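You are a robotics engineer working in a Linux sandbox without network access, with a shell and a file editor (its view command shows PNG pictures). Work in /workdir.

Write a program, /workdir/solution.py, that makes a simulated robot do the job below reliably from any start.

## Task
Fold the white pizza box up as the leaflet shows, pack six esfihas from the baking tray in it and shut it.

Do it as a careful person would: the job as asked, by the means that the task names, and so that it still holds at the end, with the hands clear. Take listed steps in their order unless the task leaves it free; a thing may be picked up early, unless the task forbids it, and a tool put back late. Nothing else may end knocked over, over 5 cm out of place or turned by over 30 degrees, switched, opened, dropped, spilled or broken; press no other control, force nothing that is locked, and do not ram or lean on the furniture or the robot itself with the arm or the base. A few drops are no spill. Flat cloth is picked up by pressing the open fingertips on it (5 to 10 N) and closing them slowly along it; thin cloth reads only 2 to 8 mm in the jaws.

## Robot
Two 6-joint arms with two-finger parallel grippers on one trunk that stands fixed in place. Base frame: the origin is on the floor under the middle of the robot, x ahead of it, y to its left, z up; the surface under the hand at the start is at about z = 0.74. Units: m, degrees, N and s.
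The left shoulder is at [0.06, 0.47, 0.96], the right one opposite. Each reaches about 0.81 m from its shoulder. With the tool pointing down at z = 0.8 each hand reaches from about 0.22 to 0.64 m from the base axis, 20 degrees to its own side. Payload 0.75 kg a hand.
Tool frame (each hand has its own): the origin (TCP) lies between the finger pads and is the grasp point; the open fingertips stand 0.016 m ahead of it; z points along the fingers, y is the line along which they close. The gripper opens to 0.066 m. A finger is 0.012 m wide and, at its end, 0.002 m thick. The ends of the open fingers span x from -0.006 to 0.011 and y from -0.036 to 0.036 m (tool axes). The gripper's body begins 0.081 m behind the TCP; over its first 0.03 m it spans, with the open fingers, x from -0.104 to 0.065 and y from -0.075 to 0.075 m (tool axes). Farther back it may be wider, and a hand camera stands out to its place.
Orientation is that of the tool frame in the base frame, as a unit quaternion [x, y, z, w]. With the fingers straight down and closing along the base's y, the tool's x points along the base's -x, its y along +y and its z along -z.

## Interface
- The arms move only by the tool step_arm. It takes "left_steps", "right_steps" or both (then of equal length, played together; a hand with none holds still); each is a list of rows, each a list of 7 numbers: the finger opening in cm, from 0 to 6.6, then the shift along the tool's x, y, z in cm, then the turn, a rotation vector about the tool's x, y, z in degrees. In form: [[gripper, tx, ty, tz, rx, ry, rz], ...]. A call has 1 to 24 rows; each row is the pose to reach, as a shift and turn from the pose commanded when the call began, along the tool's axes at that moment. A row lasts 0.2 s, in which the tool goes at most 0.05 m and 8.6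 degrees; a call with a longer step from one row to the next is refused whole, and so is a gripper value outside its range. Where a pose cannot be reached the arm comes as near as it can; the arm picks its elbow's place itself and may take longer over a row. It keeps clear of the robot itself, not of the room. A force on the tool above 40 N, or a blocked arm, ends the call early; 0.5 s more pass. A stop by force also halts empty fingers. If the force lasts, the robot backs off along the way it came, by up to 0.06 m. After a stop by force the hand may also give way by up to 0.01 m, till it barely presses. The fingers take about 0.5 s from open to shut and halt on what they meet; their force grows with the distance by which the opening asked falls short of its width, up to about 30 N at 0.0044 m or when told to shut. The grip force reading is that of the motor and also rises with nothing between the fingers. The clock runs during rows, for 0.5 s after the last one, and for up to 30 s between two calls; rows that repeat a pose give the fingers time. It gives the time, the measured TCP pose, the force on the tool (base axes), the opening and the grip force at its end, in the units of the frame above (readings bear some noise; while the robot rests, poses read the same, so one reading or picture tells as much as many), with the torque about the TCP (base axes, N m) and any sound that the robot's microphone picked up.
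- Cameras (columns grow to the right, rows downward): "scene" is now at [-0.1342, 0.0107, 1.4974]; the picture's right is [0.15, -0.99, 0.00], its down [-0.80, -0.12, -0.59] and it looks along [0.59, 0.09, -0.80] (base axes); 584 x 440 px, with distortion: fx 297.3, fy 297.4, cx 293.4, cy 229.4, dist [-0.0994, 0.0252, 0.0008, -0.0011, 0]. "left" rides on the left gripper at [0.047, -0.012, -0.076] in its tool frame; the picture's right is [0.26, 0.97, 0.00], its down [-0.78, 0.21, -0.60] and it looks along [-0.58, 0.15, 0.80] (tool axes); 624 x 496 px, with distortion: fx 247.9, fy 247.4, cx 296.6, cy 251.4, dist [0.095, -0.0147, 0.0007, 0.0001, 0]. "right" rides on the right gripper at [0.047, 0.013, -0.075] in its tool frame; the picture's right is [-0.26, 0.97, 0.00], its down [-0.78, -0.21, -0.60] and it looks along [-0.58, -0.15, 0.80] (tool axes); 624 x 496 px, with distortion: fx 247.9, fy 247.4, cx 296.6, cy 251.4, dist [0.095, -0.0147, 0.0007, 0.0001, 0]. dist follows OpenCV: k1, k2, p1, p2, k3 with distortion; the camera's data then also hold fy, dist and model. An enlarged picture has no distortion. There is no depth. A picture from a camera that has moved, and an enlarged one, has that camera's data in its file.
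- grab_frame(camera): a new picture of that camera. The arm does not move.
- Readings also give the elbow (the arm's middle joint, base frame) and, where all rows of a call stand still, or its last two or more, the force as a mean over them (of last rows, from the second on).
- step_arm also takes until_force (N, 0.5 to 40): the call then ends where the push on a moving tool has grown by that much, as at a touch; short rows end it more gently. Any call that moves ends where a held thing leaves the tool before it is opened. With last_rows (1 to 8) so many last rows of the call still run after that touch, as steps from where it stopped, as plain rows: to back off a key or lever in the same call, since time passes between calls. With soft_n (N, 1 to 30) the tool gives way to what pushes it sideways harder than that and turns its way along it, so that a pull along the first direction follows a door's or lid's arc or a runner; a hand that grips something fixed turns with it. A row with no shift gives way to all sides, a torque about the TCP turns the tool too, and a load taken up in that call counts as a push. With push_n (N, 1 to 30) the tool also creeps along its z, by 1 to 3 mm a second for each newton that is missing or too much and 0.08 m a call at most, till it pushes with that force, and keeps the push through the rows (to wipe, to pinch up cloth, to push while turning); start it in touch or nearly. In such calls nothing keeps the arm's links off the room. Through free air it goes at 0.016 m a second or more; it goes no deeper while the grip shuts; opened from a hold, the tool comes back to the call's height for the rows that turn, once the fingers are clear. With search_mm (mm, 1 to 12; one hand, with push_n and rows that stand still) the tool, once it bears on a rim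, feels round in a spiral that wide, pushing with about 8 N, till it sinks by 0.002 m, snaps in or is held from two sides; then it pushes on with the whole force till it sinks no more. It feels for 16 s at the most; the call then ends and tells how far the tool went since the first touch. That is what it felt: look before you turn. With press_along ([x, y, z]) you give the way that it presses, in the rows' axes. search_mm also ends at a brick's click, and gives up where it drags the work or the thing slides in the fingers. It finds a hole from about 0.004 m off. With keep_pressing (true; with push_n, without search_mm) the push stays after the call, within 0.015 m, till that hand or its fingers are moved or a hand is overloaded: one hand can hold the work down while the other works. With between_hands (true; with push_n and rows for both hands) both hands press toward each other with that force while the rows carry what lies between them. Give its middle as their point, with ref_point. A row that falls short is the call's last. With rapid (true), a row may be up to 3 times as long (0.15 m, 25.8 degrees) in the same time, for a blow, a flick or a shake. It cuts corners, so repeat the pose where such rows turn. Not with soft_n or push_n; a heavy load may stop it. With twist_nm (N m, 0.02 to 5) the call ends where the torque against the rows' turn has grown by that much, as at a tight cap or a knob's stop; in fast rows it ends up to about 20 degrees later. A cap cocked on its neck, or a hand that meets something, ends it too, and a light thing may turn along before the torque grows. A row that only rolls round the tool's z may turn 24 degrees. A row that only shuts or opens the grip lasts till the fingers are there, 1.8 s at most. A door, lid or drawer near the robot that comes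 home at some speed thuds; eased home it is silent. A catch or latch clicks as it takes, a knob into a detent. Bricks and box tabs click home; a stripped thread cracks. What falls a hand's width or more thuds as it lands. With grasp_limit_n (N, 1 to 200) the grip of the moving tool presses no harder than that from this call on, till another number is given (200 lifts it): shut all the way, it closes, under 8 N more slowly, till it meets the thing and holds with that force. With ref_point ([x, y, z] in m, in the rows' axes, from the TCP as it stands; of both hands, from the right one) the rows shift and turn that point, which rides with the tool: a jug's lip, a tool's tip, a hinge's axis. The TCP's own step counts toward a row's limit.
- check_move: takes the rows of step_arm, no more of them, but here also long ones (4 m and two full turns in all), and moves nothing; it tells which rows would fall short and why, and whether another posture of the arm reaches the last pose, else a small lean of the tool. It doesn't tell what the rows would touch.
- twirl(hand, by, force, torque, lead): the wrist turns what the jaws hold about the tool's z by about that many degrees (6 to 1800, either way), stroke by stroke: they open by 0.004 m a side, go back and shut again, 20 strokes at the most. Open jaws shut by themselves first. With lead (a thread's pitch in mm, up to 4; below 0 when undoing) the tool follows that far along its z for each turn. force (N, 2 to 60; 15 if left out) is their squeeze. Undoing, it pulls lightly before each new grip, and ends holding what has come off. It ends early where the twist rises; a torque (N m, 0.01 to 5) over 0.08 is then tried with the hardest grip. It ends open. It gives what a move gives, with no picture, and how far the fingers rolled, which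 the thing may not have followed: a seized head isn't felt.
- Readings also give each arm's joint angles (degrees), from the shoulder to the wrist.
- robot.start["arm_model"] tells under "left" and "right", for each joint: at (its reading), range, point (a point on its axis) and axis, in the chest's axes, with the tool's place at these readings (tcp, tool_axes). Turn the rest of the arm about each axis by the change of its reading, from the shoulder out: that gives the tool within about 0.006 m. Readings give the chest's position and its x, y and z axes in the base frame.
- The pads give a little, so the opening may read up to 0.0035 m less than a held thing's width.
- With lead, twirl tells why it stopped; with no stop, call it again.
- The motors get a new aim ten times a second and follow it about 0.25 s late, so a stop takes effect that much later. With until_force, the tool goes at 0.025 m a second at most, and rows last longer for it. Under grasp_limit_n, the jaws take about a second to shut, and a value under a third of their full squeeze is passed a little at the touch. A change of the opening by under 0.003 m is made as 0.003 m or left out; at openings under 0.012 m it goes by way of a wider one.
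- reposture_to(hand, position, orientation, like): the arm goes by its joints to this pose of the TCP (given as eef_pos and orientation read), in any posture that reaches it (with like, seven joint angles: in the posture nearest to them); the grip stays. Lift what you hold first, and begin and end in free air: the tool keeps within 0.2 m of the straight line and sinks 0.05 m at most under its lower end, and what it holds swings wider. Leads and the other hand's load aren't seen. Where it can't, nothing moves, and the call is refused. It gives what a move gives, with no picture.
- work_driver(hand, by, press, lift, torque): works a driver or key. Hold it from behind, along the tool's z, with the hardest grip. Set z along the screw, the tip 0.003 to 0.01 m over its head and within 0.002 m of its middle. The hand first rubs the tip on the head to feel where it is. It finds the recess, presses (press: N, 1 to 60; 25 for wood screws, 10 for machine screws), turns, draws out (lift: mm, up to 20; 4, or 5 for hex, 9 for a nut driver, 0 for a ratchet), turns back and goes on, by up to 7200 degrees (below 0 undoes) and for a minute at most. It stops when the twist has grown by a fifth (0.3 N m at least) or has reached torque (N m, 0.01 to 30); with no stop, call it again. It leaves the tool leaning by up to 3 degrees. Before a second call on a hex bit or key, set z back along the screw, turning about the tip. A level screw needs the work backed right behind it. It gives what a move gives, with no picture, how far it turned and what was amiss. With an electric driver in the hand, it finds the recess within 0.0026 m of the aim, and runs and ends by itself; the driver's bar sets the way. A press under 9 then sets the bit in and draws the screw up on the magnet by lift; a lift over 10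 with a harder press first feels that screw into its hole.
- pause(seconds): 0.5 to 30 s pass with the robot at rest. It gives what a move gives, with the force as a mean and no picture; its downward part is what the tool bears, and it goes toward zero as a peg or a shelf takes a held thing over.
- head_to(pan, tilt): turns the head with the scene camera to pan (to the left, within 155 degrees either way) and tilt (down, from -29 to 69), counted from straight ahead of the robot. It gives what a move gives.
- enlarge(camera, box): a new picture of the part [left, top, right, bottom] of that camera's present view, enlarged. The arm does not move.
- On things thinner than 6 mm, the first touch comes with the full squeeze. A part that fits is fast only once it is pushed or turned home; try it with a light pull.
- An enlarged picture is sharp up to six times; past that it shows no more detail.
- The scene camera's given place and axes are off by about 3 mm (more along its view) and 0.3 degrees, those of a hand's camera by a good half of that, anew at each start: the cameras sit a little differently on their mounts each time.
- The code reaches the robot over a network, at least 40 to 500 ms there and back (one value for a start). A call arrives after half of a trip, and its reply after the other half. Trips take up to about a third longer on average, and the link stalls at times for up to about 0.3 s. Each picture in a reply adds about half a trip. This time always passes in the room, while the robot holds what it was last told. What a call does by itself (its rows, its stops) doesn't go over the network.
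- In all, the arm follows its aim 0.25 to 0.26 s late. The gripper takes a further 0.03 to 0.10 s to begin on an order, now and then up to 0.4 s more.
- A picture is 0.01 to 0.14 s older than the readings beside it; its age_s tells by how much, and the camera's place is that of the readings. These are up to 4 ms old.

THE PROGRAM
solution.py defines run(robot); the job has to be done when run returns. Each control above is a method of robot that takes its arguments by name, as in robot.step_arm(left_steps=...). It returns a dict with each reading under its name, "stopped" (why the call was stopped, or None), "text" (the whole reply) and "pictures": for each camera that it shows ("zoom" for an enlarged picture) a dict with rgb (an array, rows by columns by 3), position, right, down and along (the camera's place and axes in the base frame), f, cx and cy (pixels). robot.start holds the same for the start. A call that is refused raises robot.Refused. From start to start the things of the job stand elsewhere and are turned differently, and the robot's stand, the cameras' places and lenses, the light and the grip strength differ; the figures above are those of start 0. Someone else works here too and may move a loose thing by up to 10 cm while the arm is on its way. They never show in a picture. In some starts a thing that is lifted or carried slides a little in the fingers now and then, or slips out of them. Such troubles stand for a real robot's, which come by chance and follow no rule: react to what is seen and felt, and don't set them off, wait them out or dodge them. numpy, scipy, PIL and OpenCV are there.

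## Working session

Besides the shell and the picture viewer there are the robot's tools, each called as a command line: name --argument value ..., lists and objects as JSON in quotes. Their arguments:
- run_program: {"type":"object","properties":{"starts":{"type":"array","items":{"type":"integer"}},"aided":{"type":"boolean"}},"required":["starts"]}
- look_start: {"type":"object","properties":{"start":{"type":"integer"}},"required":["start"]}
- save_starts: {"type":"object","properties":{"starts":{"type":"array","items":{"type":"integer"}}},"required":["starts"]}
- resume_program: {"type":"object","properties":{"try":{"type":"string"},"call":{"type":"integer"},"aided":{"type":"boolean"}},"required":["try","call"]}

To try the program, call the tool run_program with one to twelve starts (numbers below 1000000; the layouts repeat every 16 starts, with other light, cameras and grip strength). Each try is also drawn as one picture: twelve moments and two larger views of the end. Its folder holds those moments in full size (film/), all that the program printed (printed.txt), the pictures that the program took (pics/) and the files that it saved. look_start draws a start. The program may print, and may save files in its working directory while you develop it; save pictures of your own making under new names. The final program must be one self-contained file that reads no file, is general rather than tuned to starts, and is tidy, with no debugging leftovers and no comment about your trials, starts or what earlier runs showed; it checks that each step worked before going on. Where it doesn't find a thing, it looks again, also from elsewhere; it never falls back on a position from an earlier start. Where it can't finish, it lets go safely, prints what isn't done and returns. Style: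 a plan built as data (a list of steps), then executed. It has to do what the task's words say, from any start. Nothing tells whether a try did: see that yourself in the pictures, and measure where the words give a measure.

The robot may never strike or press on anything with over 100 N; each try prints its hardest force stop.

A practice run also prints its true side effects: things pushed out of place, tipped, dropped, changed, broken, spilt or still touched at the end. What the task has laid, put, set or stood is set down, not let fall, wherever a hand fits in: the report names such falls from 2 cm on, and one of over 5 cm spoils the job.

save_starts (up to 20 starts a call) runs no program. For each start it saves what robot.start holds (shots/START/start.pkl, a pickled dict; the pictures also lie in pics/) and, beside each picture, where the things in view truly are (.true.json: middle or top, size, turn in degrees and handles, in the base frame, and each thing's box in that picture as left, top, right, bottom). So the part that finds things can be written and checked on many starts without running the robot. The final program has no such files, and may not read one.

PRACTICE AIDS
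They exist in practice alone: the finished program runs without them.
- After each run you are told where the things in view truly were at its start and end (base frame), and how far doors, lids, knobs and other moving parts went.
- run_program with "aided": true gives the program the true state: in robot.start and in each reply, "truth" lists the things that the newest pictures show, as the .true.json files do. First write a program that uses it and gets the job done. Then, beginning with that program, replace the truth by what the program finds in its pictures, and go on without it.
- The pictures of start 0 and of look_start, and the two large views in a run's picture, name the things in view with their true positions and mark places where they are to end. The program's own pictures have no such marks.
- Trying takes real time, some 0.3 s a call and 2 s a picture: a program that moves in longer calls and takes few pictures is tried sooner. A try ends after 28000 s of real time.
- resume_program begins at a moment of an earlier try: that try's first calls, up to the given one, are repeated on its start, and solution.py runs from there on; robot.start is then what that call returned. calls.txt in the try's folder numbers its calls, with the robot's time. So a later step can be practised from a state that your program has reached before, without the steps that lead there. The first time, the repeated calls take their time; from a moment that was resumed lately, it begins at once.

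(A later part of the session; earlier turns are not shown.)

```bash
cd /workdir/src; cat d_arm.py e_room.py
```

```text
# ---------------------------------------------------------------- the arms

SHOULDER = {'left': np.array([60.0, 470, 960]), 'right': np.array([60.0, -470, 960])}
SIGNS = {'left': np.array([-1.0, 1, 1, -1, 1, -1]), 'right': np.ones(6)}
UPPER_ARM, FOREARM, HAND = np.array([59.55, 0, 300]), 300.0, 199.7
LOWEST, HIGHEST = np.array([-175, -104, 22, -175, -105, -175]), np.array([175, 63, 165, 175, 120, 175])
STIFFNESS = np.array([43.0, 230, 220, 70, 35, 10])  # N m / rad
LIKELY_ERROR = np.array([2, 1.5, 1.5, 3, 3, 3, 8, 8, 4, 2, 2, 2, 0.3, 0.3, 0.3])
PARKED = np.array([-15.0, -40, 125, 0, 45, 0])
TIP, CAMERA, OPEN = np.array([3, 0, 13.5]), np.array([47.0, 0, -76]), 66.0
SIGHT = about(1, -14)[:, 2]  # from the camera, through the part of its picture that the fingers leave free
HULL = np.array([(x, side * y, z) for side in (1, -1) for x, y, z in (
    (0, 36, 13), (0, 75, -81), (0, 75, -111), (-104, 30, -90), (65, 22, -76), (28, 28, -200), (-28, 28, -200))]) - TIP
# Wrist postures: bent down, bent up, or with the whole arm in one upright plane.
BENT, FLIPPED, PLANAR = 1, -1, 0


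class Pose(namedtuple('Pose', 'point axes grip', defaults=[None])):
    """The point between the fingertips, the tool's axes and the opening."""

    def above(self, height):
        return self._replace(point=self.point + height * UP)


def forward(side, joints):
    """TCP and tool axes, and a point and the axis of each joint."""
    angles = np.moveaxis(joints * SIGNS[side], -1, 0)
    R, point, pivots, hinges = np.eye(3), SHOULDER[side], [], []
    links = {1: UPPER_ARM, 2: UP * FOREARM, 5: UP * HAND}
    for k, axis in enumerate((2, 1, 1, 2, 1, 2)):
        R = R @ about(axis, angles[k])
        pivots.append(point)
        hinges.append(R[..., axis] * SIGNS[side][k])
        point = point + R @ links.get(k, np.zeros(3))
    return point, R, np.stack(np.broadcast_arrays(*pivots), -2), np.stack(hinges, -2)


def bearing(v):
    return np.degrees(np.arctan2(v[..., 1], v[..., 0]))


def arccos(x):
    return np.degrees(np.arccos(np.clip(x, -1, 1)))


def inverse(side, tcp, axes, posture):
    """Joint angles for a tool pose; out of reach, those of the stretched arm."""
    wrist = tcp - axes[..., 2] * HAND - SHOULDER[side]
    waist, reach, upper = bearing(wrist), np.linalg.norm(wrist, axis=-1), np.linalg.norm(UPPER_ARM)
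    slope, crook = arccos(wrist[..., 2] / reach), arccos(UPPER_ARM[2] / upper)
    shoulder = slope - crook - arccos((upper ** 2 + reach ** 2 - FOREARM ** 2) / (2 * upper * reach))
    fore = slope + arccos((FOREARM ** 2 + reach ** 2 - upper ** 2) / (2 * FOREARM * reach))
    M = about(1, -fore) @ about(2, -waist) @ axes
    if posture == PLANAR:
        hand = 0 * waist, bearing(M[..., [2, 0], 2]), 0 * waist
    else:
        hand = (bearing(posture * M[..., 2]), posture * arccos(M[..., 2, 2]),
                bearing(posture * M[..., 2, :] * [-1, 1, 1]))
    return np.stack([waist, shoulder, fore - shoulder, *hand], -1) * SIGNS[side]


def sag_and_friction(side, joints):
    """How far each joint sags under the arm's weight, and how far it trails a move."""
    _, R, pivots, hinges = forward(side, joints)
    shoulder, elbow, wrist = pivots[[0, 2, 3]]
    load = np.zeros(6)
    for centre, mass, last in ((0.35 * shoulder + 0.65 * elbow, 0.8, 1), ((elbow + wrist) / 2, 0.95, 2),
                               (wrist + 90 * R[:, 2], 0.75, 5)):
        load += mass * 9.81e-3 * (np.cross(centre - pivots, -UP) * hinges).sum(1) * (np.arange(6) <= last)
    return (load * [0, 0.155, 0.145, 0.5, 0.8, 0],
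            [0.33, 0.1, 0.43, 0.12, 0.13, 0.3] + abs(load) * [0, 0.08, 0, 0, 0.07, 0])


def stack(poses):
    return np.array([p.point for p in poses]), np.array([p.axes for p in poses])


def hull_of(points, axes):
    return points[..., None, :] + HULL @ np.swapaxes(axes, -1, -2)


class Arm:
    """One arm, commanded in true poses: it allows for its measured errors, sag, friction and softness."""

    def __init__(self, cell, side):
        self.cell, self.side = cell, side
        self.error = np.zeros(15)  # joint offsets, shoulder shift, camera shift and turn
        self.measured, self.posture, self.drift = False, BENT, np.zeros(6)
        self.sent, self.grip, self.goal = self.joints(), self.width, self.pose()

    def read(self, name):
        return self.cell.reply[self.side + '_' + name]

    @property
    def width(self):
        return 1000 * self.read('gripper_width')

    def joints(self):
        """The joint readings, made finer by the pose reading."""
        rough = np.delete(self.read('joint angles'), 2)
        fine = inverse(self.side, 1000 * np.array(self.read('eef_pos')),
                       Rotation.from_quat(self.read('orientation')).as_matrix(), BENT if rough[4] >= 0 else FLIPPED)
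        return fine if abs(fine - rough).max() < 0.5 else rough

    def pose(self, joints=None):
        tcp, axes = forward(self.side, (self.joints() if joints is None else joints) + self.error[:6])[:2]
        return Pose(tcp + axes @ TIP + self.error[6:9], axes)

    def solve(self, points, axes, posture):
        points = points - self.error[6:9]
        if posture == PLANAR:
            axes = about(2, bearing(points - SHOULDER[self.side])) @ about(1, arccos(axes[..., 2, 2]))
        return inverse(self.side, points - axes @ TIP, axes, posture) - self.error[:6]

    def slanted(self, point, tilt, grip=None):
        """The planar pose with the fingers tilted away from the shoulder."""
        azimuth = bearing(point - self.error[6:9] - SHOULDER[self.side])
        return Pose(point, about(2, azimuth) @ about(1, 180 - tilt), grip)

    def margin(self, points, axes, posture):
        """The least room along a path: degrees to the joints' limits, millimetres to things around."""
        joints = np.unwrap(self.solve(points, axes, posture), period=360, axis=-2)
        room = np.minimum(joints - LOWEST, HIGHEST - joints).min(-1)
        if posture != PLANAR:
            room = np.minimum(room, abs(joints[..., 4]) - 12)
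        return np.minimum(room, self.clearance(points, axes)).min(-1)

    def clearance(self, points, axes):
        """The hand's room from the robot's own platform and shoulder, and from the things around."""
        hull = hull_of(points, axes)
        x, y, z = np.moveaxis(hull - self.error[6:9] - SHOULDER[self.side], -1, 0)
        robot = np.minimum(np.maximum(x - 128, z + 65), np.hypot(x, y) - 115)
        return np.minimum(robot, self.cell.room.for_hand(hull)).min(-1)

    def resync(self):
        """After a stop the command is the pose that the arm had then; it has sagged from there since."""
        self.sent = self.joints() - 0.8 * sag_and_friction(self.side, self.joints())[0]

    def send(self, aims, grips, **options):
        """Play joint aims and openings as rows."""
        rows, joints, grip = [], self.sent, self.grip
        for aim, opening in zip(aims, grips):
            (p0, R0), (p1, R1) = forward(self.side, joints)[:2], forward(self.side, aim)[:2]
            count = int(max(np.linalg.norm(p1 - p0) / 44, np.linalg.norm(turn_of(R0.T @ R1)) / 8)) + 1
            rows += [[joints + (aim - joints) * k / count, grip + (opening - grip) * k / count]
                     for k in range(1, count + 1)]
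            joints, grip = aim, opening
        # The gripper makes no change under 3 mm, so small ones are gathered.
        grip, last, way = self.grip, 0, 0
        for index, row in enumerate(rows):
            if abs(row[1] - grip) > 3.05:
                grip, last, way = row[1], index, np.sign(row[1] - grip)
            row[1] = grip
        if (grips[-1] - grip) * way > 0:
            for row in rows[last:]:
                row[1] = grips[-1]
        while rows:
            p0, R0 = forward(self.side, self.sent)[:2]
            played = []
            for joints, grip in rows[:24]:
                p, R = forward(self.side, joints)[:2]
                played.append(np.r_[np.clip(grip, 0, OPEN) / 10, (p - p0) @ R0 / 10, turn_of(R0.T @ R)].tolist())
            reply = self.cell.call('step_arm', **{self.side + '_steps': played}, **options)
            stop = reply['stopped'] or ('out of reach' if 'out of reach' in reply['text'] else '')
            count = int(re.search(r'row (\d+)', stop + ' row 24').group(1))
            self.sent, self.grip = rows[:count][-1]
            rows = rows[count:] or rows[-1:] * bool(stop)
            if stop:
                self.resync()
                if 'left the tool' in stop:
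                    return self.send(*zip(*rows), **options)
                self.goal = self.pose()
                raise Retry(stop)

    def path(self, poses, push=0.0, step=12, swing=5, **options):
        """Follow poses in straight lines, pushing down (or along a vector) with that many newtons."""
        force = -UP * push if np.isscalar(push) else push
        point, axes, grip = self.goal.point, self.goal.axes, self.grip
        targets, grips = [], [grip]
        for pose in poses:
            spin, opening = turn_of(axes.T @ pose.axes), grip if pose.grip is None else pose.grip
            count = int(max(np.linalg.norm(pose.point - point) / step, np.linalg.norm(spin) / swing, 1e-3) + 0.999)
            for t in np.arange(1, count + 1) / count:
                targets.append(self.solve(point + (pose.point - point) * t, axes @ turn(spin * t), self.posture))
                grips.append(grip + (opening - grip) * t)
            point, axes, grip = pose.point, pose.axes, opening
        before, aims = self.joints(), []
        if abs(np.diff([before] + targets, axis=0)).max() > 60 or min(q[2] for q in targets) < 14:
            raise Retry('out of reach')
        for target in targets:
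            sag, friction = sag_and_friction(self.side, target)
            tcp, R, pivots, hinges = forward(self.side, target)
            give = np.degrees(np.cross(tcp + R @ TIP - pivots, force) * hinges).sum(1) / 1000 / STIFFNESS
            self.drift = np.clip(self.drift + 2 * np.clip((target - before) / 0.08, -1, 1), -1, 1)
            if not aims:
                aims.append(before - sag + 0.8 * friction * self.drift + give)
            aims.append(target - sag + friction * self.drift + give)
            before = target
        self.goal = Pose(point, axes)
        self.send(aims, grips, **options)

    def move(self, point, push=0.0, **options):
        self.path([Pose(point, self.goal.axes)], push, **options)

    def press_on(self, poses, push, **options):
        """Follow poses with a firm push, eased where the force comes near a stop; returns the push that is left."""
        for first in range(0, len(poses), 3):
            push -= np.clip(np.linalg.norm(self.read('force')) - 25, 0, push / 2)
            self.path(poses[first:first + 3], push, **options)
        return push

    def bear(self, push):
        """Press from where the hand stands, with no joint about to slip either way."""
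        self.goal, self.drift = self.pose(), np.zeros(6)
        self.path([self.goal], push)

    def fingers(self, opening, **options):
        self.send([self.sent], [opening], **options)

    def settle(self):
        """Take up what is left between the hand and its goal."""
        for _ in range(3):
            if np.linalg.norm(self.pose().point - self.goal.point) < 1:
                return
            target = self.solve(self.goal.point, self.goal.axes, self.posture)
            miss, (sag, friction) = target - self.joints(), sag_and_friction(self.side, target)
            way = np.sign(miss) * (abs(miss) > 0.05)
            aim = np.where(way * self.drift > 0.9, self.sent + miss, target - sag + friction * way)
            self.drift = np.where(way == 0, self.drift, way)
            self.send([np.where(way == 0, self.sent, aim)], [self.grip])

    def touch(self, pose, push):
        """Come down on a surface; returns how much higher it lies than the pose."""
        self.path([pose.above(8)])
        self.settle()
        self.move(pose.point - 4 * UP, push, step=4)
        higher = self.pose().point[2] - pose.point[2] - 1
        self.goal = Pose(pose.point + higher * UP, pose.axes)
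        return higher

    def raised(self, joints, height):
        """These joints with the shoulder swung back until the hand is above that height."""
        tries = joints - np.outer(np.arange(0, 60, 1.5), [0, 1, 0, 0, 0, 0])
        lowest = hull_of(*self.pose(tries)[:2])[..., 2].min(-1)
        return tries[np.minimum(lowest, TABLE + height).argmax()]

    def swing_to(self, joints, grip=None):
        """Go by the joints through free air, as near as the arm can come."""
        self.goal, self.drift = self.pose(joints), np.zeros(6)
        if abs(joints - self.joints()).max() > 1.5 or grip is not None and abs(grip - self.grip) > 3:
            try:
                self.send([joints - sag_and_friction(self.side, joints)[0]], [self.grip if grip is None else grip],
                          grasp_limit_n=200)
            except Retry as stop:
                if str(stop) != 'out of reach':
                    raise

    def reposture(self, start, end, depth=0):
        aim = end - sag_and_friction(self.side, end)[0]
        tcp, axes = forward(self.side, aim)[:2]
        try:
            reply = self.cell.call('reposture_to', hand=self.side, position=(tcp / 1000).tolist(),
                                   orientation=Rotation.from_matrix(axes).as_quat().tolist(),
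                                   like=np.insert(aim, 2, 0).tolist())
        except Retry:
            if depth > 2:
                raise
            self.reposture(start, (start + end) / 2, depth + 1)
            return self.reposture((start + end) / 2, end, depth + 1)
        self.sent = aim
        if reply['stopped']:
            self.resync()
            raise Retry(reply['stopped'])

    def travel(self, target, grip=None):
        """Open the fingers, rise clear of everything, cross over and come down on these joint angles."""
        if self.grip < OPEN - 4:
            self.fingers(OPEN)
        ceiling = self.cell.ceiling()
        for height in ceiling + np.array([40, 110, 190, 270]):
            start, end = self.raised(self.joints(), height), self.raised(target, height)
            points, axes = self.pose(np.linspace(start, end, 16))[:2]
            if hull_of(points, axes)[..., 2].min() > TABLE + ceiling + 15 and self.clearance(points, axes).min() > 0:
                break
        self.swing_to(start)
        self.reposture(start, end)
        self.swing_to(target, grip)

    def go(self, pose, posture):
        self.posture = posture
        self.travel(self.solve(pose.point, pose.axes, posture), pose.grip)

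    def park(self):
        if abs(self.joints() - PARKED).max() > 5:
            self.travel(PARKED, OPEN)

    def let_go(self):
        """Open the fingers till nothing presses on them, and draw them out."""
        self.goal = self.pose()
        if self.goal.point[2] < TABLE + 80:
            for opening in steps(min(self.width, OPEN - 1), OPEN, 16):
                self.fingers(opening)
                if self.read('gripper_force') < 1:
                    break
            self.move(self.goal.point + 10 * UP - 45 * self.goal.axes[:, 2], grasp_limit_n=200)

    def view(self):
        view = View(self.cell.robot.grab_frame(camera=self.side)['pictures'][self.side])
        view.joints = self.joints()
        view.eye, view.axes = self.camera(view, self.error)
        return view

    def camera(self, view, error):
        """Where the camera was for this picture, if the arm has these errors."""
        (p0, R0), (p1, R1) = (forward(self.side, view.joints + k * error[:6])[:2] for k in (0, 1))
        return (p1 + error[6:9] + R1 @ ((view.stated[0] - p0) @ R0 + error[9:12]),
                R1 @ turn(error[12:]) @ R0.T @ view.stated[1])

    def viewpoints(self, target, distance, tilts):
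        """Poses and postures that have the target in sight."""
        lowest = TABLE + self.cell.ceiling()
        for azimuth, tilt, posture in product(range(0, 360, 30), tilts, (BENT, FLIPPED)):
            axes = about(2, azimuth) @ about(1, 180 - tilt)
            point = target + axes @ (TIP - CAMERA - distance * SIGHT)
            if (point[2] > lowest and self.clearance(point, axes) > 20
                    and self.margin(point[None], axes[None], posture) > 3):
                yield Pose(point, axes, OPEN), posture

    def fit(self, views, touched=None):
        """Fit the arm's errors to aligned pictures and to its joints on touching the card; returns the worst miss."""
        def misses(error):
            cameras = [self.camera(view, error) for view in views]
            return np.array([view.firmness @ np.r_[eye - view.eye, turn_of(axes @ view.axes.T)]
                             for view, (eye, axes) in zip(views, cameras)])

        def residuals(error):
            self.error = error
            height = 0 if touched is None else self.pose(touched).point[2] - TABLE - CARD - 1
            return np.r_[misses(error).ravel(), error / LIKELY_ERROR, height / 0.5]

        self.error = least_squares(residuals, self.error, x_scale=LIKELY_ERROR, ftol=1e-4).x
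        return np.linalg.norm(misses(self.error), axis=1).max()


# ---------------------------------------------------------------- the room

GRID = np.stack(np.meshgrid(np.arange(0, 1000, 5.0), np.arange(-700, 1200, 5.0), [TABLE], indexing='ij'), -1)[:, :, 0]


def distance_from(mask):
    """Distance from a region of the grid, below zero inside it."""
    return 5 * (ndimage.distance_transform_edt(~mask) - ndimage.distance_transform_edt(mask))


def convex(mask):
    corners = cv2.convexHull(np.argwhere(mask)[:, ::-1].astype(np.int32))
    return cv2.fillConvexPoly(np.zeros(mask.shape, np.uint8), corners, 1) > 0


def main_part(mask, weights):
    """The connected part of a mask that holds the most weight."""
    labels, count = ndimage.label(mask)
    totals = ndimage.sum(weights, labels, range(1, count + 1))
    if not np.any(totals):
        raise Retry('the table, the leaflet or the tray is not seen')
    return labels == 1 + np.argmax(totals)


class Room:
    """How far each spot on the table's level is from the table's edge, the leaflet and the tray."""

    def __init__(self):
        self.edge = self.tray = np.full(GRID.shape[:2], 999.0)
        self.leaflet = 520 - GRID[..., 0]

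    def survey(self, view, box, esfihas):
        pixels = view.project(GRID)
        light, brown = view.sample(view.light, pixels), view.sample(view.brown, pixels)
        card = box.shows_face(view.eye, (GRID - view.eye).reshape(-1, 3)).reshape(light.shape)
        card = ndimage.binary_dilation(card, iterations=3)
        bare = ndimage.binary_opening((brown > 0.18) | card, iterations=3)
        bare, table = main_part(bare, card), np.zeros_like(bare)
        (x0, x1), (y0, y1) = (
            (int(np.percentile(part.argmax(0), 40)), len(part) - int(np.percentile(part[::-1].argmax(0), 40)))
            for part in (bare[:, bare.sum(0) > 30], bare.T[:, bare.sum(1) > 60]))
        table[x0:x1, y0:y1] = True
        things = ndimage.binary_opening(table & ~((brown > 0.18) | card), iterations=2)
        food = np.zeros_like(table)
        for esfiha in esfihas:
            food |= np.linalg.norm((GRID - esfiha)[..., :2], axis=-1) < 45
        self.edge = -distance_from(table) - 10
        self.tray = distance_from(convex(main_part(things & (distance_from(food) < 60) | food, food)))
        self.leaflet = distance_from(convex(main_part(things & (self.tray > 0), (light > 0.55) & (self.edge > 0))))

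    @staticmethod
    def at(field, points):
        index = np.clip(np.round((points - GRID[0, 0])[..., :2] / 5).astype(int), 0, np.array(field.shape) - 1)
        return field[index[..., 0], index[..., 1]]

    def for_hand(self, points):
        """How far points of a hand are from the leaflet and, where they are low, from the table's edge."""
        height = points[..., 2] - TABLE
        leaflet = np.maximum(self.at(self.leaflet, points) + 0.6 * height - 15, height - 290)
        return np.minimum(leaflet, np.maximum(self.at(self.edge, points), 3 * (height - 8)))

    def for_box(self, box, places, rises=False):
        """The box's room at each of these places; what lies low and stays so fits under the robot's platform."""
        def placed(points):
            return np.c_[places[:, :2], 0 * places[:, 0]][:, None] + points @ about(2, -places[:, 2])

        outline = box.to_box(box.rim())[::12]
        rim, middles = placed(outline), placed(np.array([(0, 0, 0), (0, 250, 0)], float))
        platform = rim[..., 0] - np.where((outline[:, 2] > 50) | rises, 187, 105)
        clear = np.minimum.reduce([self.at(self.leaflet, rim) - 10, self.at(self.tray, rim) - 5, platform])
        return np.minimum(clear.min(-1), (self.at(self.edge, middles) - [45, 10]).min(-1))
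```

```bash
cd /workdir/src; cat f_cell.py p_plan.py h_move.py
```

```text
# ---------------------------------------------------------------- looking and making room

PLACES = np.array(list(product(range(250, 521, 10), range(-40, 641, 20), range(-50, 51, 5))), float)


class Cell:
    """The robot's arms, and what is known of the room and the box."""

    def __init__(self, robot):
        self.robot, self.reply, self.clicks, self.locked = robot, robot.start, 0, False
        self.room, self.box = Room(), None
        self.packed, self.outside, self.vacated = [], [], []  # esfihas in the box and elsewhere, spots on the tray
        self.focus, self.outcomes = None, []  # the crease being worked, and the angles that this may leave
        self.left, self.right = Arm(self, 'left'), Arm(self, 'right')

    def call(self, control, **arguments):
        try:
            self.reply = getattr(self.robot, control)(**arguments)
        except self.robot.Refused as refusal:
            raise Retry(str(refusal))
        self.clicks += len(re.findall(r'\bclick\b', self.reply['text']))
        return self.reply

    def ceiling(self):
        """The height above which a hand is clear of the box."""
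        boxes = [self.box.bent(outcome) for outcome in self.outcomes + [{}]] if self.box else []
        return max([90] + [box.rim()[:, 2].max() - TABLE + 15 for box in boxes])

    def overview(self):
        """A picture of the whole table, with both arms out of the way."""
        self.right.park()
        self.left.park()
        self.call('head_to', pan=15, tilt=50)
        return View(self.robot.grab_frame(camera='scene')['pictures']['scene'])

    def esfihas_outside(self, view):
        return [e for e in find_esfihas(view, (450, -120), 330) if abs(self.box.to_box(e)[:2]).max() > 110]

    def survey(self):
        """Find the box, the tray and the free part of the table from above."""
        view = self.overview()
        guesses = [Box((400, 220, 0), self.box and self.box.bent(outcome).angles) for outcome in self.outcomes + [{}]]
        found = [refine([view], search_place(view, box, 260, 45, 12), FIXED, (5, 3, 2, 2)) for box in guesses]
        box = max(found, key=lambda box: agreement([view], box))
        expect(agreement([view], box) > 0.35, 'the box is not seen')
        self.box = box
        esfihas = self.esfihas_outside(view)
        if len(esfihas) > 3:
            self.room.survey(view, box, esfihas)

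    def measure(self, arm, count):
        """Measure an arm's errors from pictures of the box, taken in postures as unlike as can be."""
        choices = [choice for spot in product((-90, 90), (-120, 120, 320), [0])
                   for choice in arm.viewpoints(self.box.to_world(spot), 230, (-25, 0, 20, 40))]
        expect(len(choices) >= count, 'the hand cannot get a view of the box')
        joints = np.array([arm.solve(pose.point, pose.axes, posture) for pose, posture in choices])
        joints *= [3, 3, 2, 0.6, 1, 0.6]
        nearest, views = -np.linalg.norm(joints - np.median(joints, 0), axis=1), []
        arm.error[:] = 0
        for index in range(count + 3):
            pick = nearest.argmax()
            distance = np.linalg.norm(joints - joints[pick], axis=1)
            nearest = np.minimum(nearest, distance) if index else distance
            arm.go(*choices[pick])
            view = arm.view()
            if align_camera(view, self.box):
                views.append(view)
                expect(arm.fit(views) < 8, 'the box has moved')
            if len(views) == count:
                return views
        raise Retry('the box is not seen')

    def start(self):
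        """Find the box, and measure the left arm by pictures of it and a touch on it."""
        self.survey()
        arm, views = self.left, self.measure(self.left, 8)
        spots = [Pose(self.box.to_world((u, v, CARD)), about(2, azimuth) @ about(1, 180), 40)
                 for u, v, azimuth in product((0, -60, 60), (0, 60), (0, -45))]
        spot = max(spots, key=lambda pose: min(12, arm.margin(*stack([pose]), BENT)))
        arm.go(spot.above(40), BENT)
        arm.touch(spot, 2)
        arm.fit(views, touched=arm.joints())
        arm.path([spot.above(40)])
        arm.measured = True

    def peer(self, arm, target, sight, distance):
        """A picture from the viewpoint that looks at the target most nearly along this line of sight."""
        def cost(choice):
            pose, posture = choice
            line = unit(target - pose.point - pose.axes @ (CAMERA - TIP))
            travel = abs(arm.solve(pose.point, pose.axes, posture) - arm.joints()).max()
            return travel / 10 + arccos(line @ sight) + arccos(line @ pose.axes @ SIGHT) / 2

        inward = unit((SHOULDER[arm.side] - target) * [1, 1, 0])
        choices = [choice for inset in (0, 60, 120)
                   for choice in arm.viewpoints(target + inset * inward, distance, (-25, -5, 15, 35))]
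        expect(choices, 'the hand cannot get a view')
        arm.go(*min(choices, key=cost))
        return arm.view()

    def look(self):
        """Match the box anew, from two sides if a crease has been worked."""
        spot, out = (self.focus.spot * [1, 1, 0], self.focus.out) if self.focus else (0 * UP, np.array([0.0, -1, 0]))
        self.right.park()
        for attempt in range(3):
            views = [self.peer(self.left, self.box.to_world(spot + 10 * UP), -cs(slant) @ [UP, self.box.axes @ out],
                               self.ceiling() + 140 + 40 * attempt)
                     for slant in ((25, -35) if self.outcomes or attempt else (0,))]
            box = locate(views, self.box, self.outcomes)
            if box:
                self.box, self.focus, self.outcomes = box, None, []
                return
            if attempt:
                self.survey()
        raise Retry('the box is not seen')

    def close_up(self, view, height):
        """An enlarged picture of the box, up to this height, from the present overview."""
        corners = view.project(self.box.to_world(list(product((-140, 140), (-140, 240), (0, height)))))
        part = np.clip([corners.min(0), corners.max(0)], 0, view.light.shape[::-1]).astype(int)
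        return View(self.robot.enlarge(camera='scene', box=part.ravel().tolist())['pictures']['zoom'])

    def take_stock(self):
        """Match the box anew, and see from above which esfihas lie in it and which do not."""
        self.look()
        view = self.overview()
        self.outside, close = self.esfihas_outside(view), self.close_up(view, 45)
        box = refine([close], self.box, FIXED, (12, 8, 5, 3))
        expect(agreement([close], box) > 0.35, 'the box is not seen')
        seen = [box.to_box(e)[:2] for e in find_esfihas(close, box.origin, 140)]
        self.packed = [e for e in seen if abs(e).max() < 100]

    def check_lid(self):
        """Match the box anew from above, where all of a raised lid is in sight."""
        box = locate([self.close_up(self.overview(), 240)], self.box, self.outcomes)
        if box:
            self.box, self.outcomes = box, []
        else:
            self.look()

    def confirm(self, arm, least=0.42):
        """Whether a picture from where this hand is shows the box in its place; a clear one makes the place finer."""
        view, place = arm.view(), self.box.place
        stayed = refine([view], self.box, GIVE / 2, (10, 6, 3, 2), leeway=(2, 2, 0.5))
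        moved = refine([view], search_place(view, self.box, 110, 20, 10), FIXED, (10, 6, 3, 2))
        gain = np.subtract(edge_score(view, moved, reach=2), edge_score(view, stayed, reach=2)) @ (1, -0.3)
        if gain > 10 and abs(moved.place - place).max() > 6:
            return False
        if agreement([view], stayed) > 0.5:
            self.box = Box(stayed.place, self.box.angles)
        return agreement([view], stayed) > least

    def approach(self, crease, hover, posture, outcomes):
        """Bring the left hand over its work, and make sure from there that the box is still in place."""
        self.left.go(hover(), posture)
        if not self.confirm(self.left):
            before, self.focus = self.box.place, crease
            self.look()
            expect(abs(self.box.place - before).max() < 3, 'the box has moved')
            self.left.go(hover(), posture)
        self.focus, self.outcomes = crease if outcomes else None, outcomes

    def margins(self, arm, poses, posture, places):
        """The room that the arm would have for these poses with the box at each of these places."""
        points, axes = stack(poses)
        spin = about(2, places[:, 2] - self.box.place[2])
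        points = (points - self.box.origin) @ np.swapaxes(spin, 1, 2) + TABLE * UP
        return arm.margin(points + np.c_[places[:, :2], 0 * places[:, 0]][:, None], spin[:, None] @ axes, posture)

    def room_for(self, paths, places):
        """The left arm's room at each of these places for the best of these paths, in its better posture."""
        return np.max([self.margins(self.left, path, p, places) for path in paths for p in (BENT, FLIPPED)], 0)

    def here(self):
        return self.box.place[None]

    def free_places(self):
        return PLACES[self.room.for_box(self.box, PLACES) > 0]

    def require(self, room_at):
        """Raise Misplaced if a move has too little room here, by this function of places, and the box can be moved."""
        here = room_at(self.here())[0]
        if here < 1:
            places = self.free_places()
            there = room_at(places)
            shift = there.max() > here + 4 and plan_move(self, places, there)
            if shift:
                raise Misplaced(*shift)
            expect(here > -10, 'the box cannot be moved')

    def choose(self, options, poses):
        """The option and posture that leave the left arm most room for its poses."""
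        pairs = list(product(options, (BENT, FLIPPED)))
        rooms = [self.margins(self.left, poses(option), posture, self.here())[0] for option, posture in pairs]
        return pairs[np.argmax(np.minimum(rooms, 12) - 0.2 * np.arange(len(pairs)))]

    def begin(self, options, poses, outcomes, movable=True, rises=False):
        """Choose among creases for a move with these poses, and bring the hand to the first pose."""
        if movable:
            self.require(lambda places: np.minimum(self.room_for(map(poses, options), places),
                                                   self.room.for_box(self.box, places, rises) + 25 * (not rises)))
        crease, posture = self.choose(options, poses)
        self.approach(crease, lambda: poses(crease)[0], posture, outcomes)
        return crease


# ---------------------------------------------------------------- the plan

Step = namedtuple('Step', 'done move arguments', defaults=[()])
Stage = namedtuple('Stage', 'title steps look', defaults=[Cell.look])
ALLOWANCE = 18  # for one step; its own move costs 3, and moving the box for it 1


def bent(goal):
    """A test for one of these creases having reached its angle."""
    return lambda cell: any(cell.box[name] >= angle for name, angle in goal.items())


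def side_steps(which):
    side = which + ' side'
    return [Step(bent({side: 14}), lever_side, [side]),
            Step(bent({side: 32}), pry_side, [side]),
            Step(bent({side: 60}), bite_side, [side]),
            Step(bent({side: 78}), draw_over, [side, (0, 45, -45), 45, 162])]


def ear_steps(which):
    front, back = which + ' front ear', which + ' back ear'
    return [Step(bent({front: 70}), roll_ear, [front, 148, 36, 18, 85]),
            Step(bent({back: 81}), roll_ear, [back, 162, 40, 22, 95])]


def wing_steps(which):
    wing = which + ' wing'
    return [Step(bent({wing: 45}), bend_tab, [wing, (260, 225, 295), 126, 75]),
            Step(bent({wing: 86}), draw_over, [wing, (260, 225, 295), 38, 173])]


PLAN = [
    Stage('find the box', [Step(lambda cell: cell.left.measured, Cell.start)]),
    Stage('fold the sides up', side_steps('far') + side_steps('near')),
    Stage('fold the four ears in', ear_steps('near') + ear_steps('far')),
    Stage('fold the front wall up and roll it over the ears', [
        Step(bent({'front wall': 9, STRIP: 34}), rock, ['front wall', 44]),
        Step(bent({STRIP: 34}), raise_strip),
        Step(bent({'front wall': 42, STRIP: 85}), raise_wall),
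        Step(bent({STRIP: 66}), crease_top),
        Step(bent({'front wall': 82}), fold_strip),
        Step(lambda cell: cell.locked, press_strip)]),
    Stage('raise the back wall and the lid', [Step(bent({'back wall': 7}), rock, ['back wall', 46])]),
    Stage('fold the wings and the flap in', wing_steps('far') + wing_steps('near')
          + [Step(bent({'flap': 50}), bend_tab, ['flap', [0], 116, 75])]),
    Stage('pack six esfihas', [Step(lambda cell: cell.right.measured, measure_right)]
          + [Step(holds(count), pack_esfiha) for count in range(1, 7)], Cell.take_stock),
    Stage('shut the lid', [Step(bent({LONG: 174}), shut_lid)], Cell.check_lid),
]


def attempt(cell, step):
    """Make a step's move, or move the box for it; returns what that cost of the step's allowance."""
    try:
        step.move(cell, *step.arguments)
        return 3
    except Misplaced as need:
        move_box(cell, *need.args)
        return 1


def let_go(cell):
    for arm in (cell.right, cell.left):
        with suppress(Retry):
            arm.let_go()


def work(cell, stage):
    """Go on with the first step of a stage that is not done, and look after each move; True once all are done."""
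    spent, index, moved = [0] * len(stage.steps), 0, False
    while spent[index] < ALLOWANCE + 6:
        try:
            if moved and cell.left.measured:
                stage.look(cell)
            pending = [k for k, step in enumerate(stage.steps) if not step.done(cell)]
            if not pending or spent[pending[0]] >= ALLOWANCE:
                return not pending
            index, moved = pending[0], True
            spent[index] += attempt(cell, stage.steps[index])
        except Exception as reason:
            print('again:', reason)
            spent[index] += 2
            let_go(cell)
    return False


def run(robot):
    cell, remaining = Cell(robot), list(PLAN)
    while remaining and work(cell, remaining[0]):
        del remaining[0]
    let_go(cell)
    for arm in (cell.right, cell.left):
        with suppress(Retry):
            arm.park()
    print('not done: ' + '; '.join(stage.title for stage in remaining) if remaining else 'the box is packed and shut')
# ---------------------------------------------------------------- moving the box

EARS = [name for name in NAMES if name.endswith('ear')]
EFFORT = np.array([1, 1, 3]) / 100  # of a change of place


def grip_on(crease):
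    """The poses that take the box by this flap; the last one pinches it."""
    angle = crease.cell.box[crease.name]
    if angle >= 60:
        return [crease.astride(angle, 70, 32), crease.astride(angle, 17, 32), crease.astride(angle, 17)]
    way, depth = crease.fork(crease.edge(), -42, 26)
    return way + [crease.astride(48, length_of(crease.name) - depth - 4)]


def handles(cell):
    """The flaps by which the box may be moved, with the poses for that and what using each costs."""
    box = cell.box
    for side in ('far side', 'near side'):
        for crease in creases(cell, side, (0, 60, -60)) * bool(box[side] > RAISED):
            yield crease, grip_on(crease), [], 0 if box[side] >= 60 else 3
    for ear in EARS:
        for crease in ear_creases(cell, ear) * bool(box[PANELS[ear].parent] < 8):
            if box[ear] > RAISED:
                yield crease, grip_on(crease), [], 2
            else:
                yield (crease, [crease.at(64, 8, -42, 28, OUTSIDE), crease.astride(48, 24)],
                       [crease.at(60, 0, -7, OPEN, OUTSIDE), crease.at(-14, 3, 34, 58, INSIDE)], 4)


def plan_move(cell, places, room):
    """The handle, posture and place that give most room for the next move, or get nearest to such a place."""
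    arm, start = cell.left, cell.box.place
    good = places[room >= min(5, room.max() - 1)]
    short, short_now = (cKDTree(good * EFFORT).query(p * EFFORT)[0] for p in (places, start))
    depth = cKDTree(places[room < 1] * EFFORT).query(places * EFFORT)[0] if (room < 1).any() else 0
    worth = (0.5 * np.clip(room, 0, 12) + 8 * np.minimum(depth, 0.3) - 10 * short
             - abs(places - start) @ EFFORT - 0.03 * abs(places[:, 2]))
    now = min(0, cell.room.for_box(cell.box, cell.here())[0]) - 5
    ways = [start + share * (places - start) for share in (0.25, 0.5, 0.75, 1)]
    clear = np.all([cell.room.for_box(cell.box, way) > now for way in ways[:3]], 0)
    clear &= (abs(places - start) @ EFFORT > 0.12) & (short < short_now - 0.05)
    best = (-np.inf, None)
    for (crease, poses, prying, cost), posture in product(handles(cell), (BENT, FLIPPED)):
        reach = 2 + min(cell.room_for([prying or poses], cell.here())[0],
                        cell.margins(arm, poses, posture, cell.here())[0])
        if reach > -8:
            carried = np.min([cell.margins(arm, poses[-2:], posture, way) for way in ways]
                             + [cell.margins(arm, poses, posture, places) + 2], 0)
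            scores = np.where(clear & (carried > -5), worth - cost + 2 * np.minimum(carried, min(0, reach)), -np.inf)
            best = max(best, (scores.max(), (crease, posture, places[scores.argmax()])), key=lambda pair: pair[0])
    return best[1]


def move_box(cell, crease, posture, place):
    """Drag the box to a place by a side or an ear; an ear that still lies flat is only raised."""
    if cell.box[crease.name] <= RAISED:
        return lift_ear(cell, crease.name, movable=False)
    cell.approach(crease, lambda: grip_on(crease)[0], posture, [])
    arm, way, start, carried = cell.left, grip_on(crease), cell.box, []
    arm.path(way[1:2])
    arm.path(way[2:], step=6)
    arm.fingers(0)
    for share in np.linspace(0, 1, 8):
        cell.box = Box(start.place + share * (place - start.place), start.angles)
        carried.append(grip_on(crease)[-1])
    arm.path([pose.above(3) for pose in carried] + carried[-1:], step=20)
    arm.path(grip_on(crease)[-2::-1], step=15)
```

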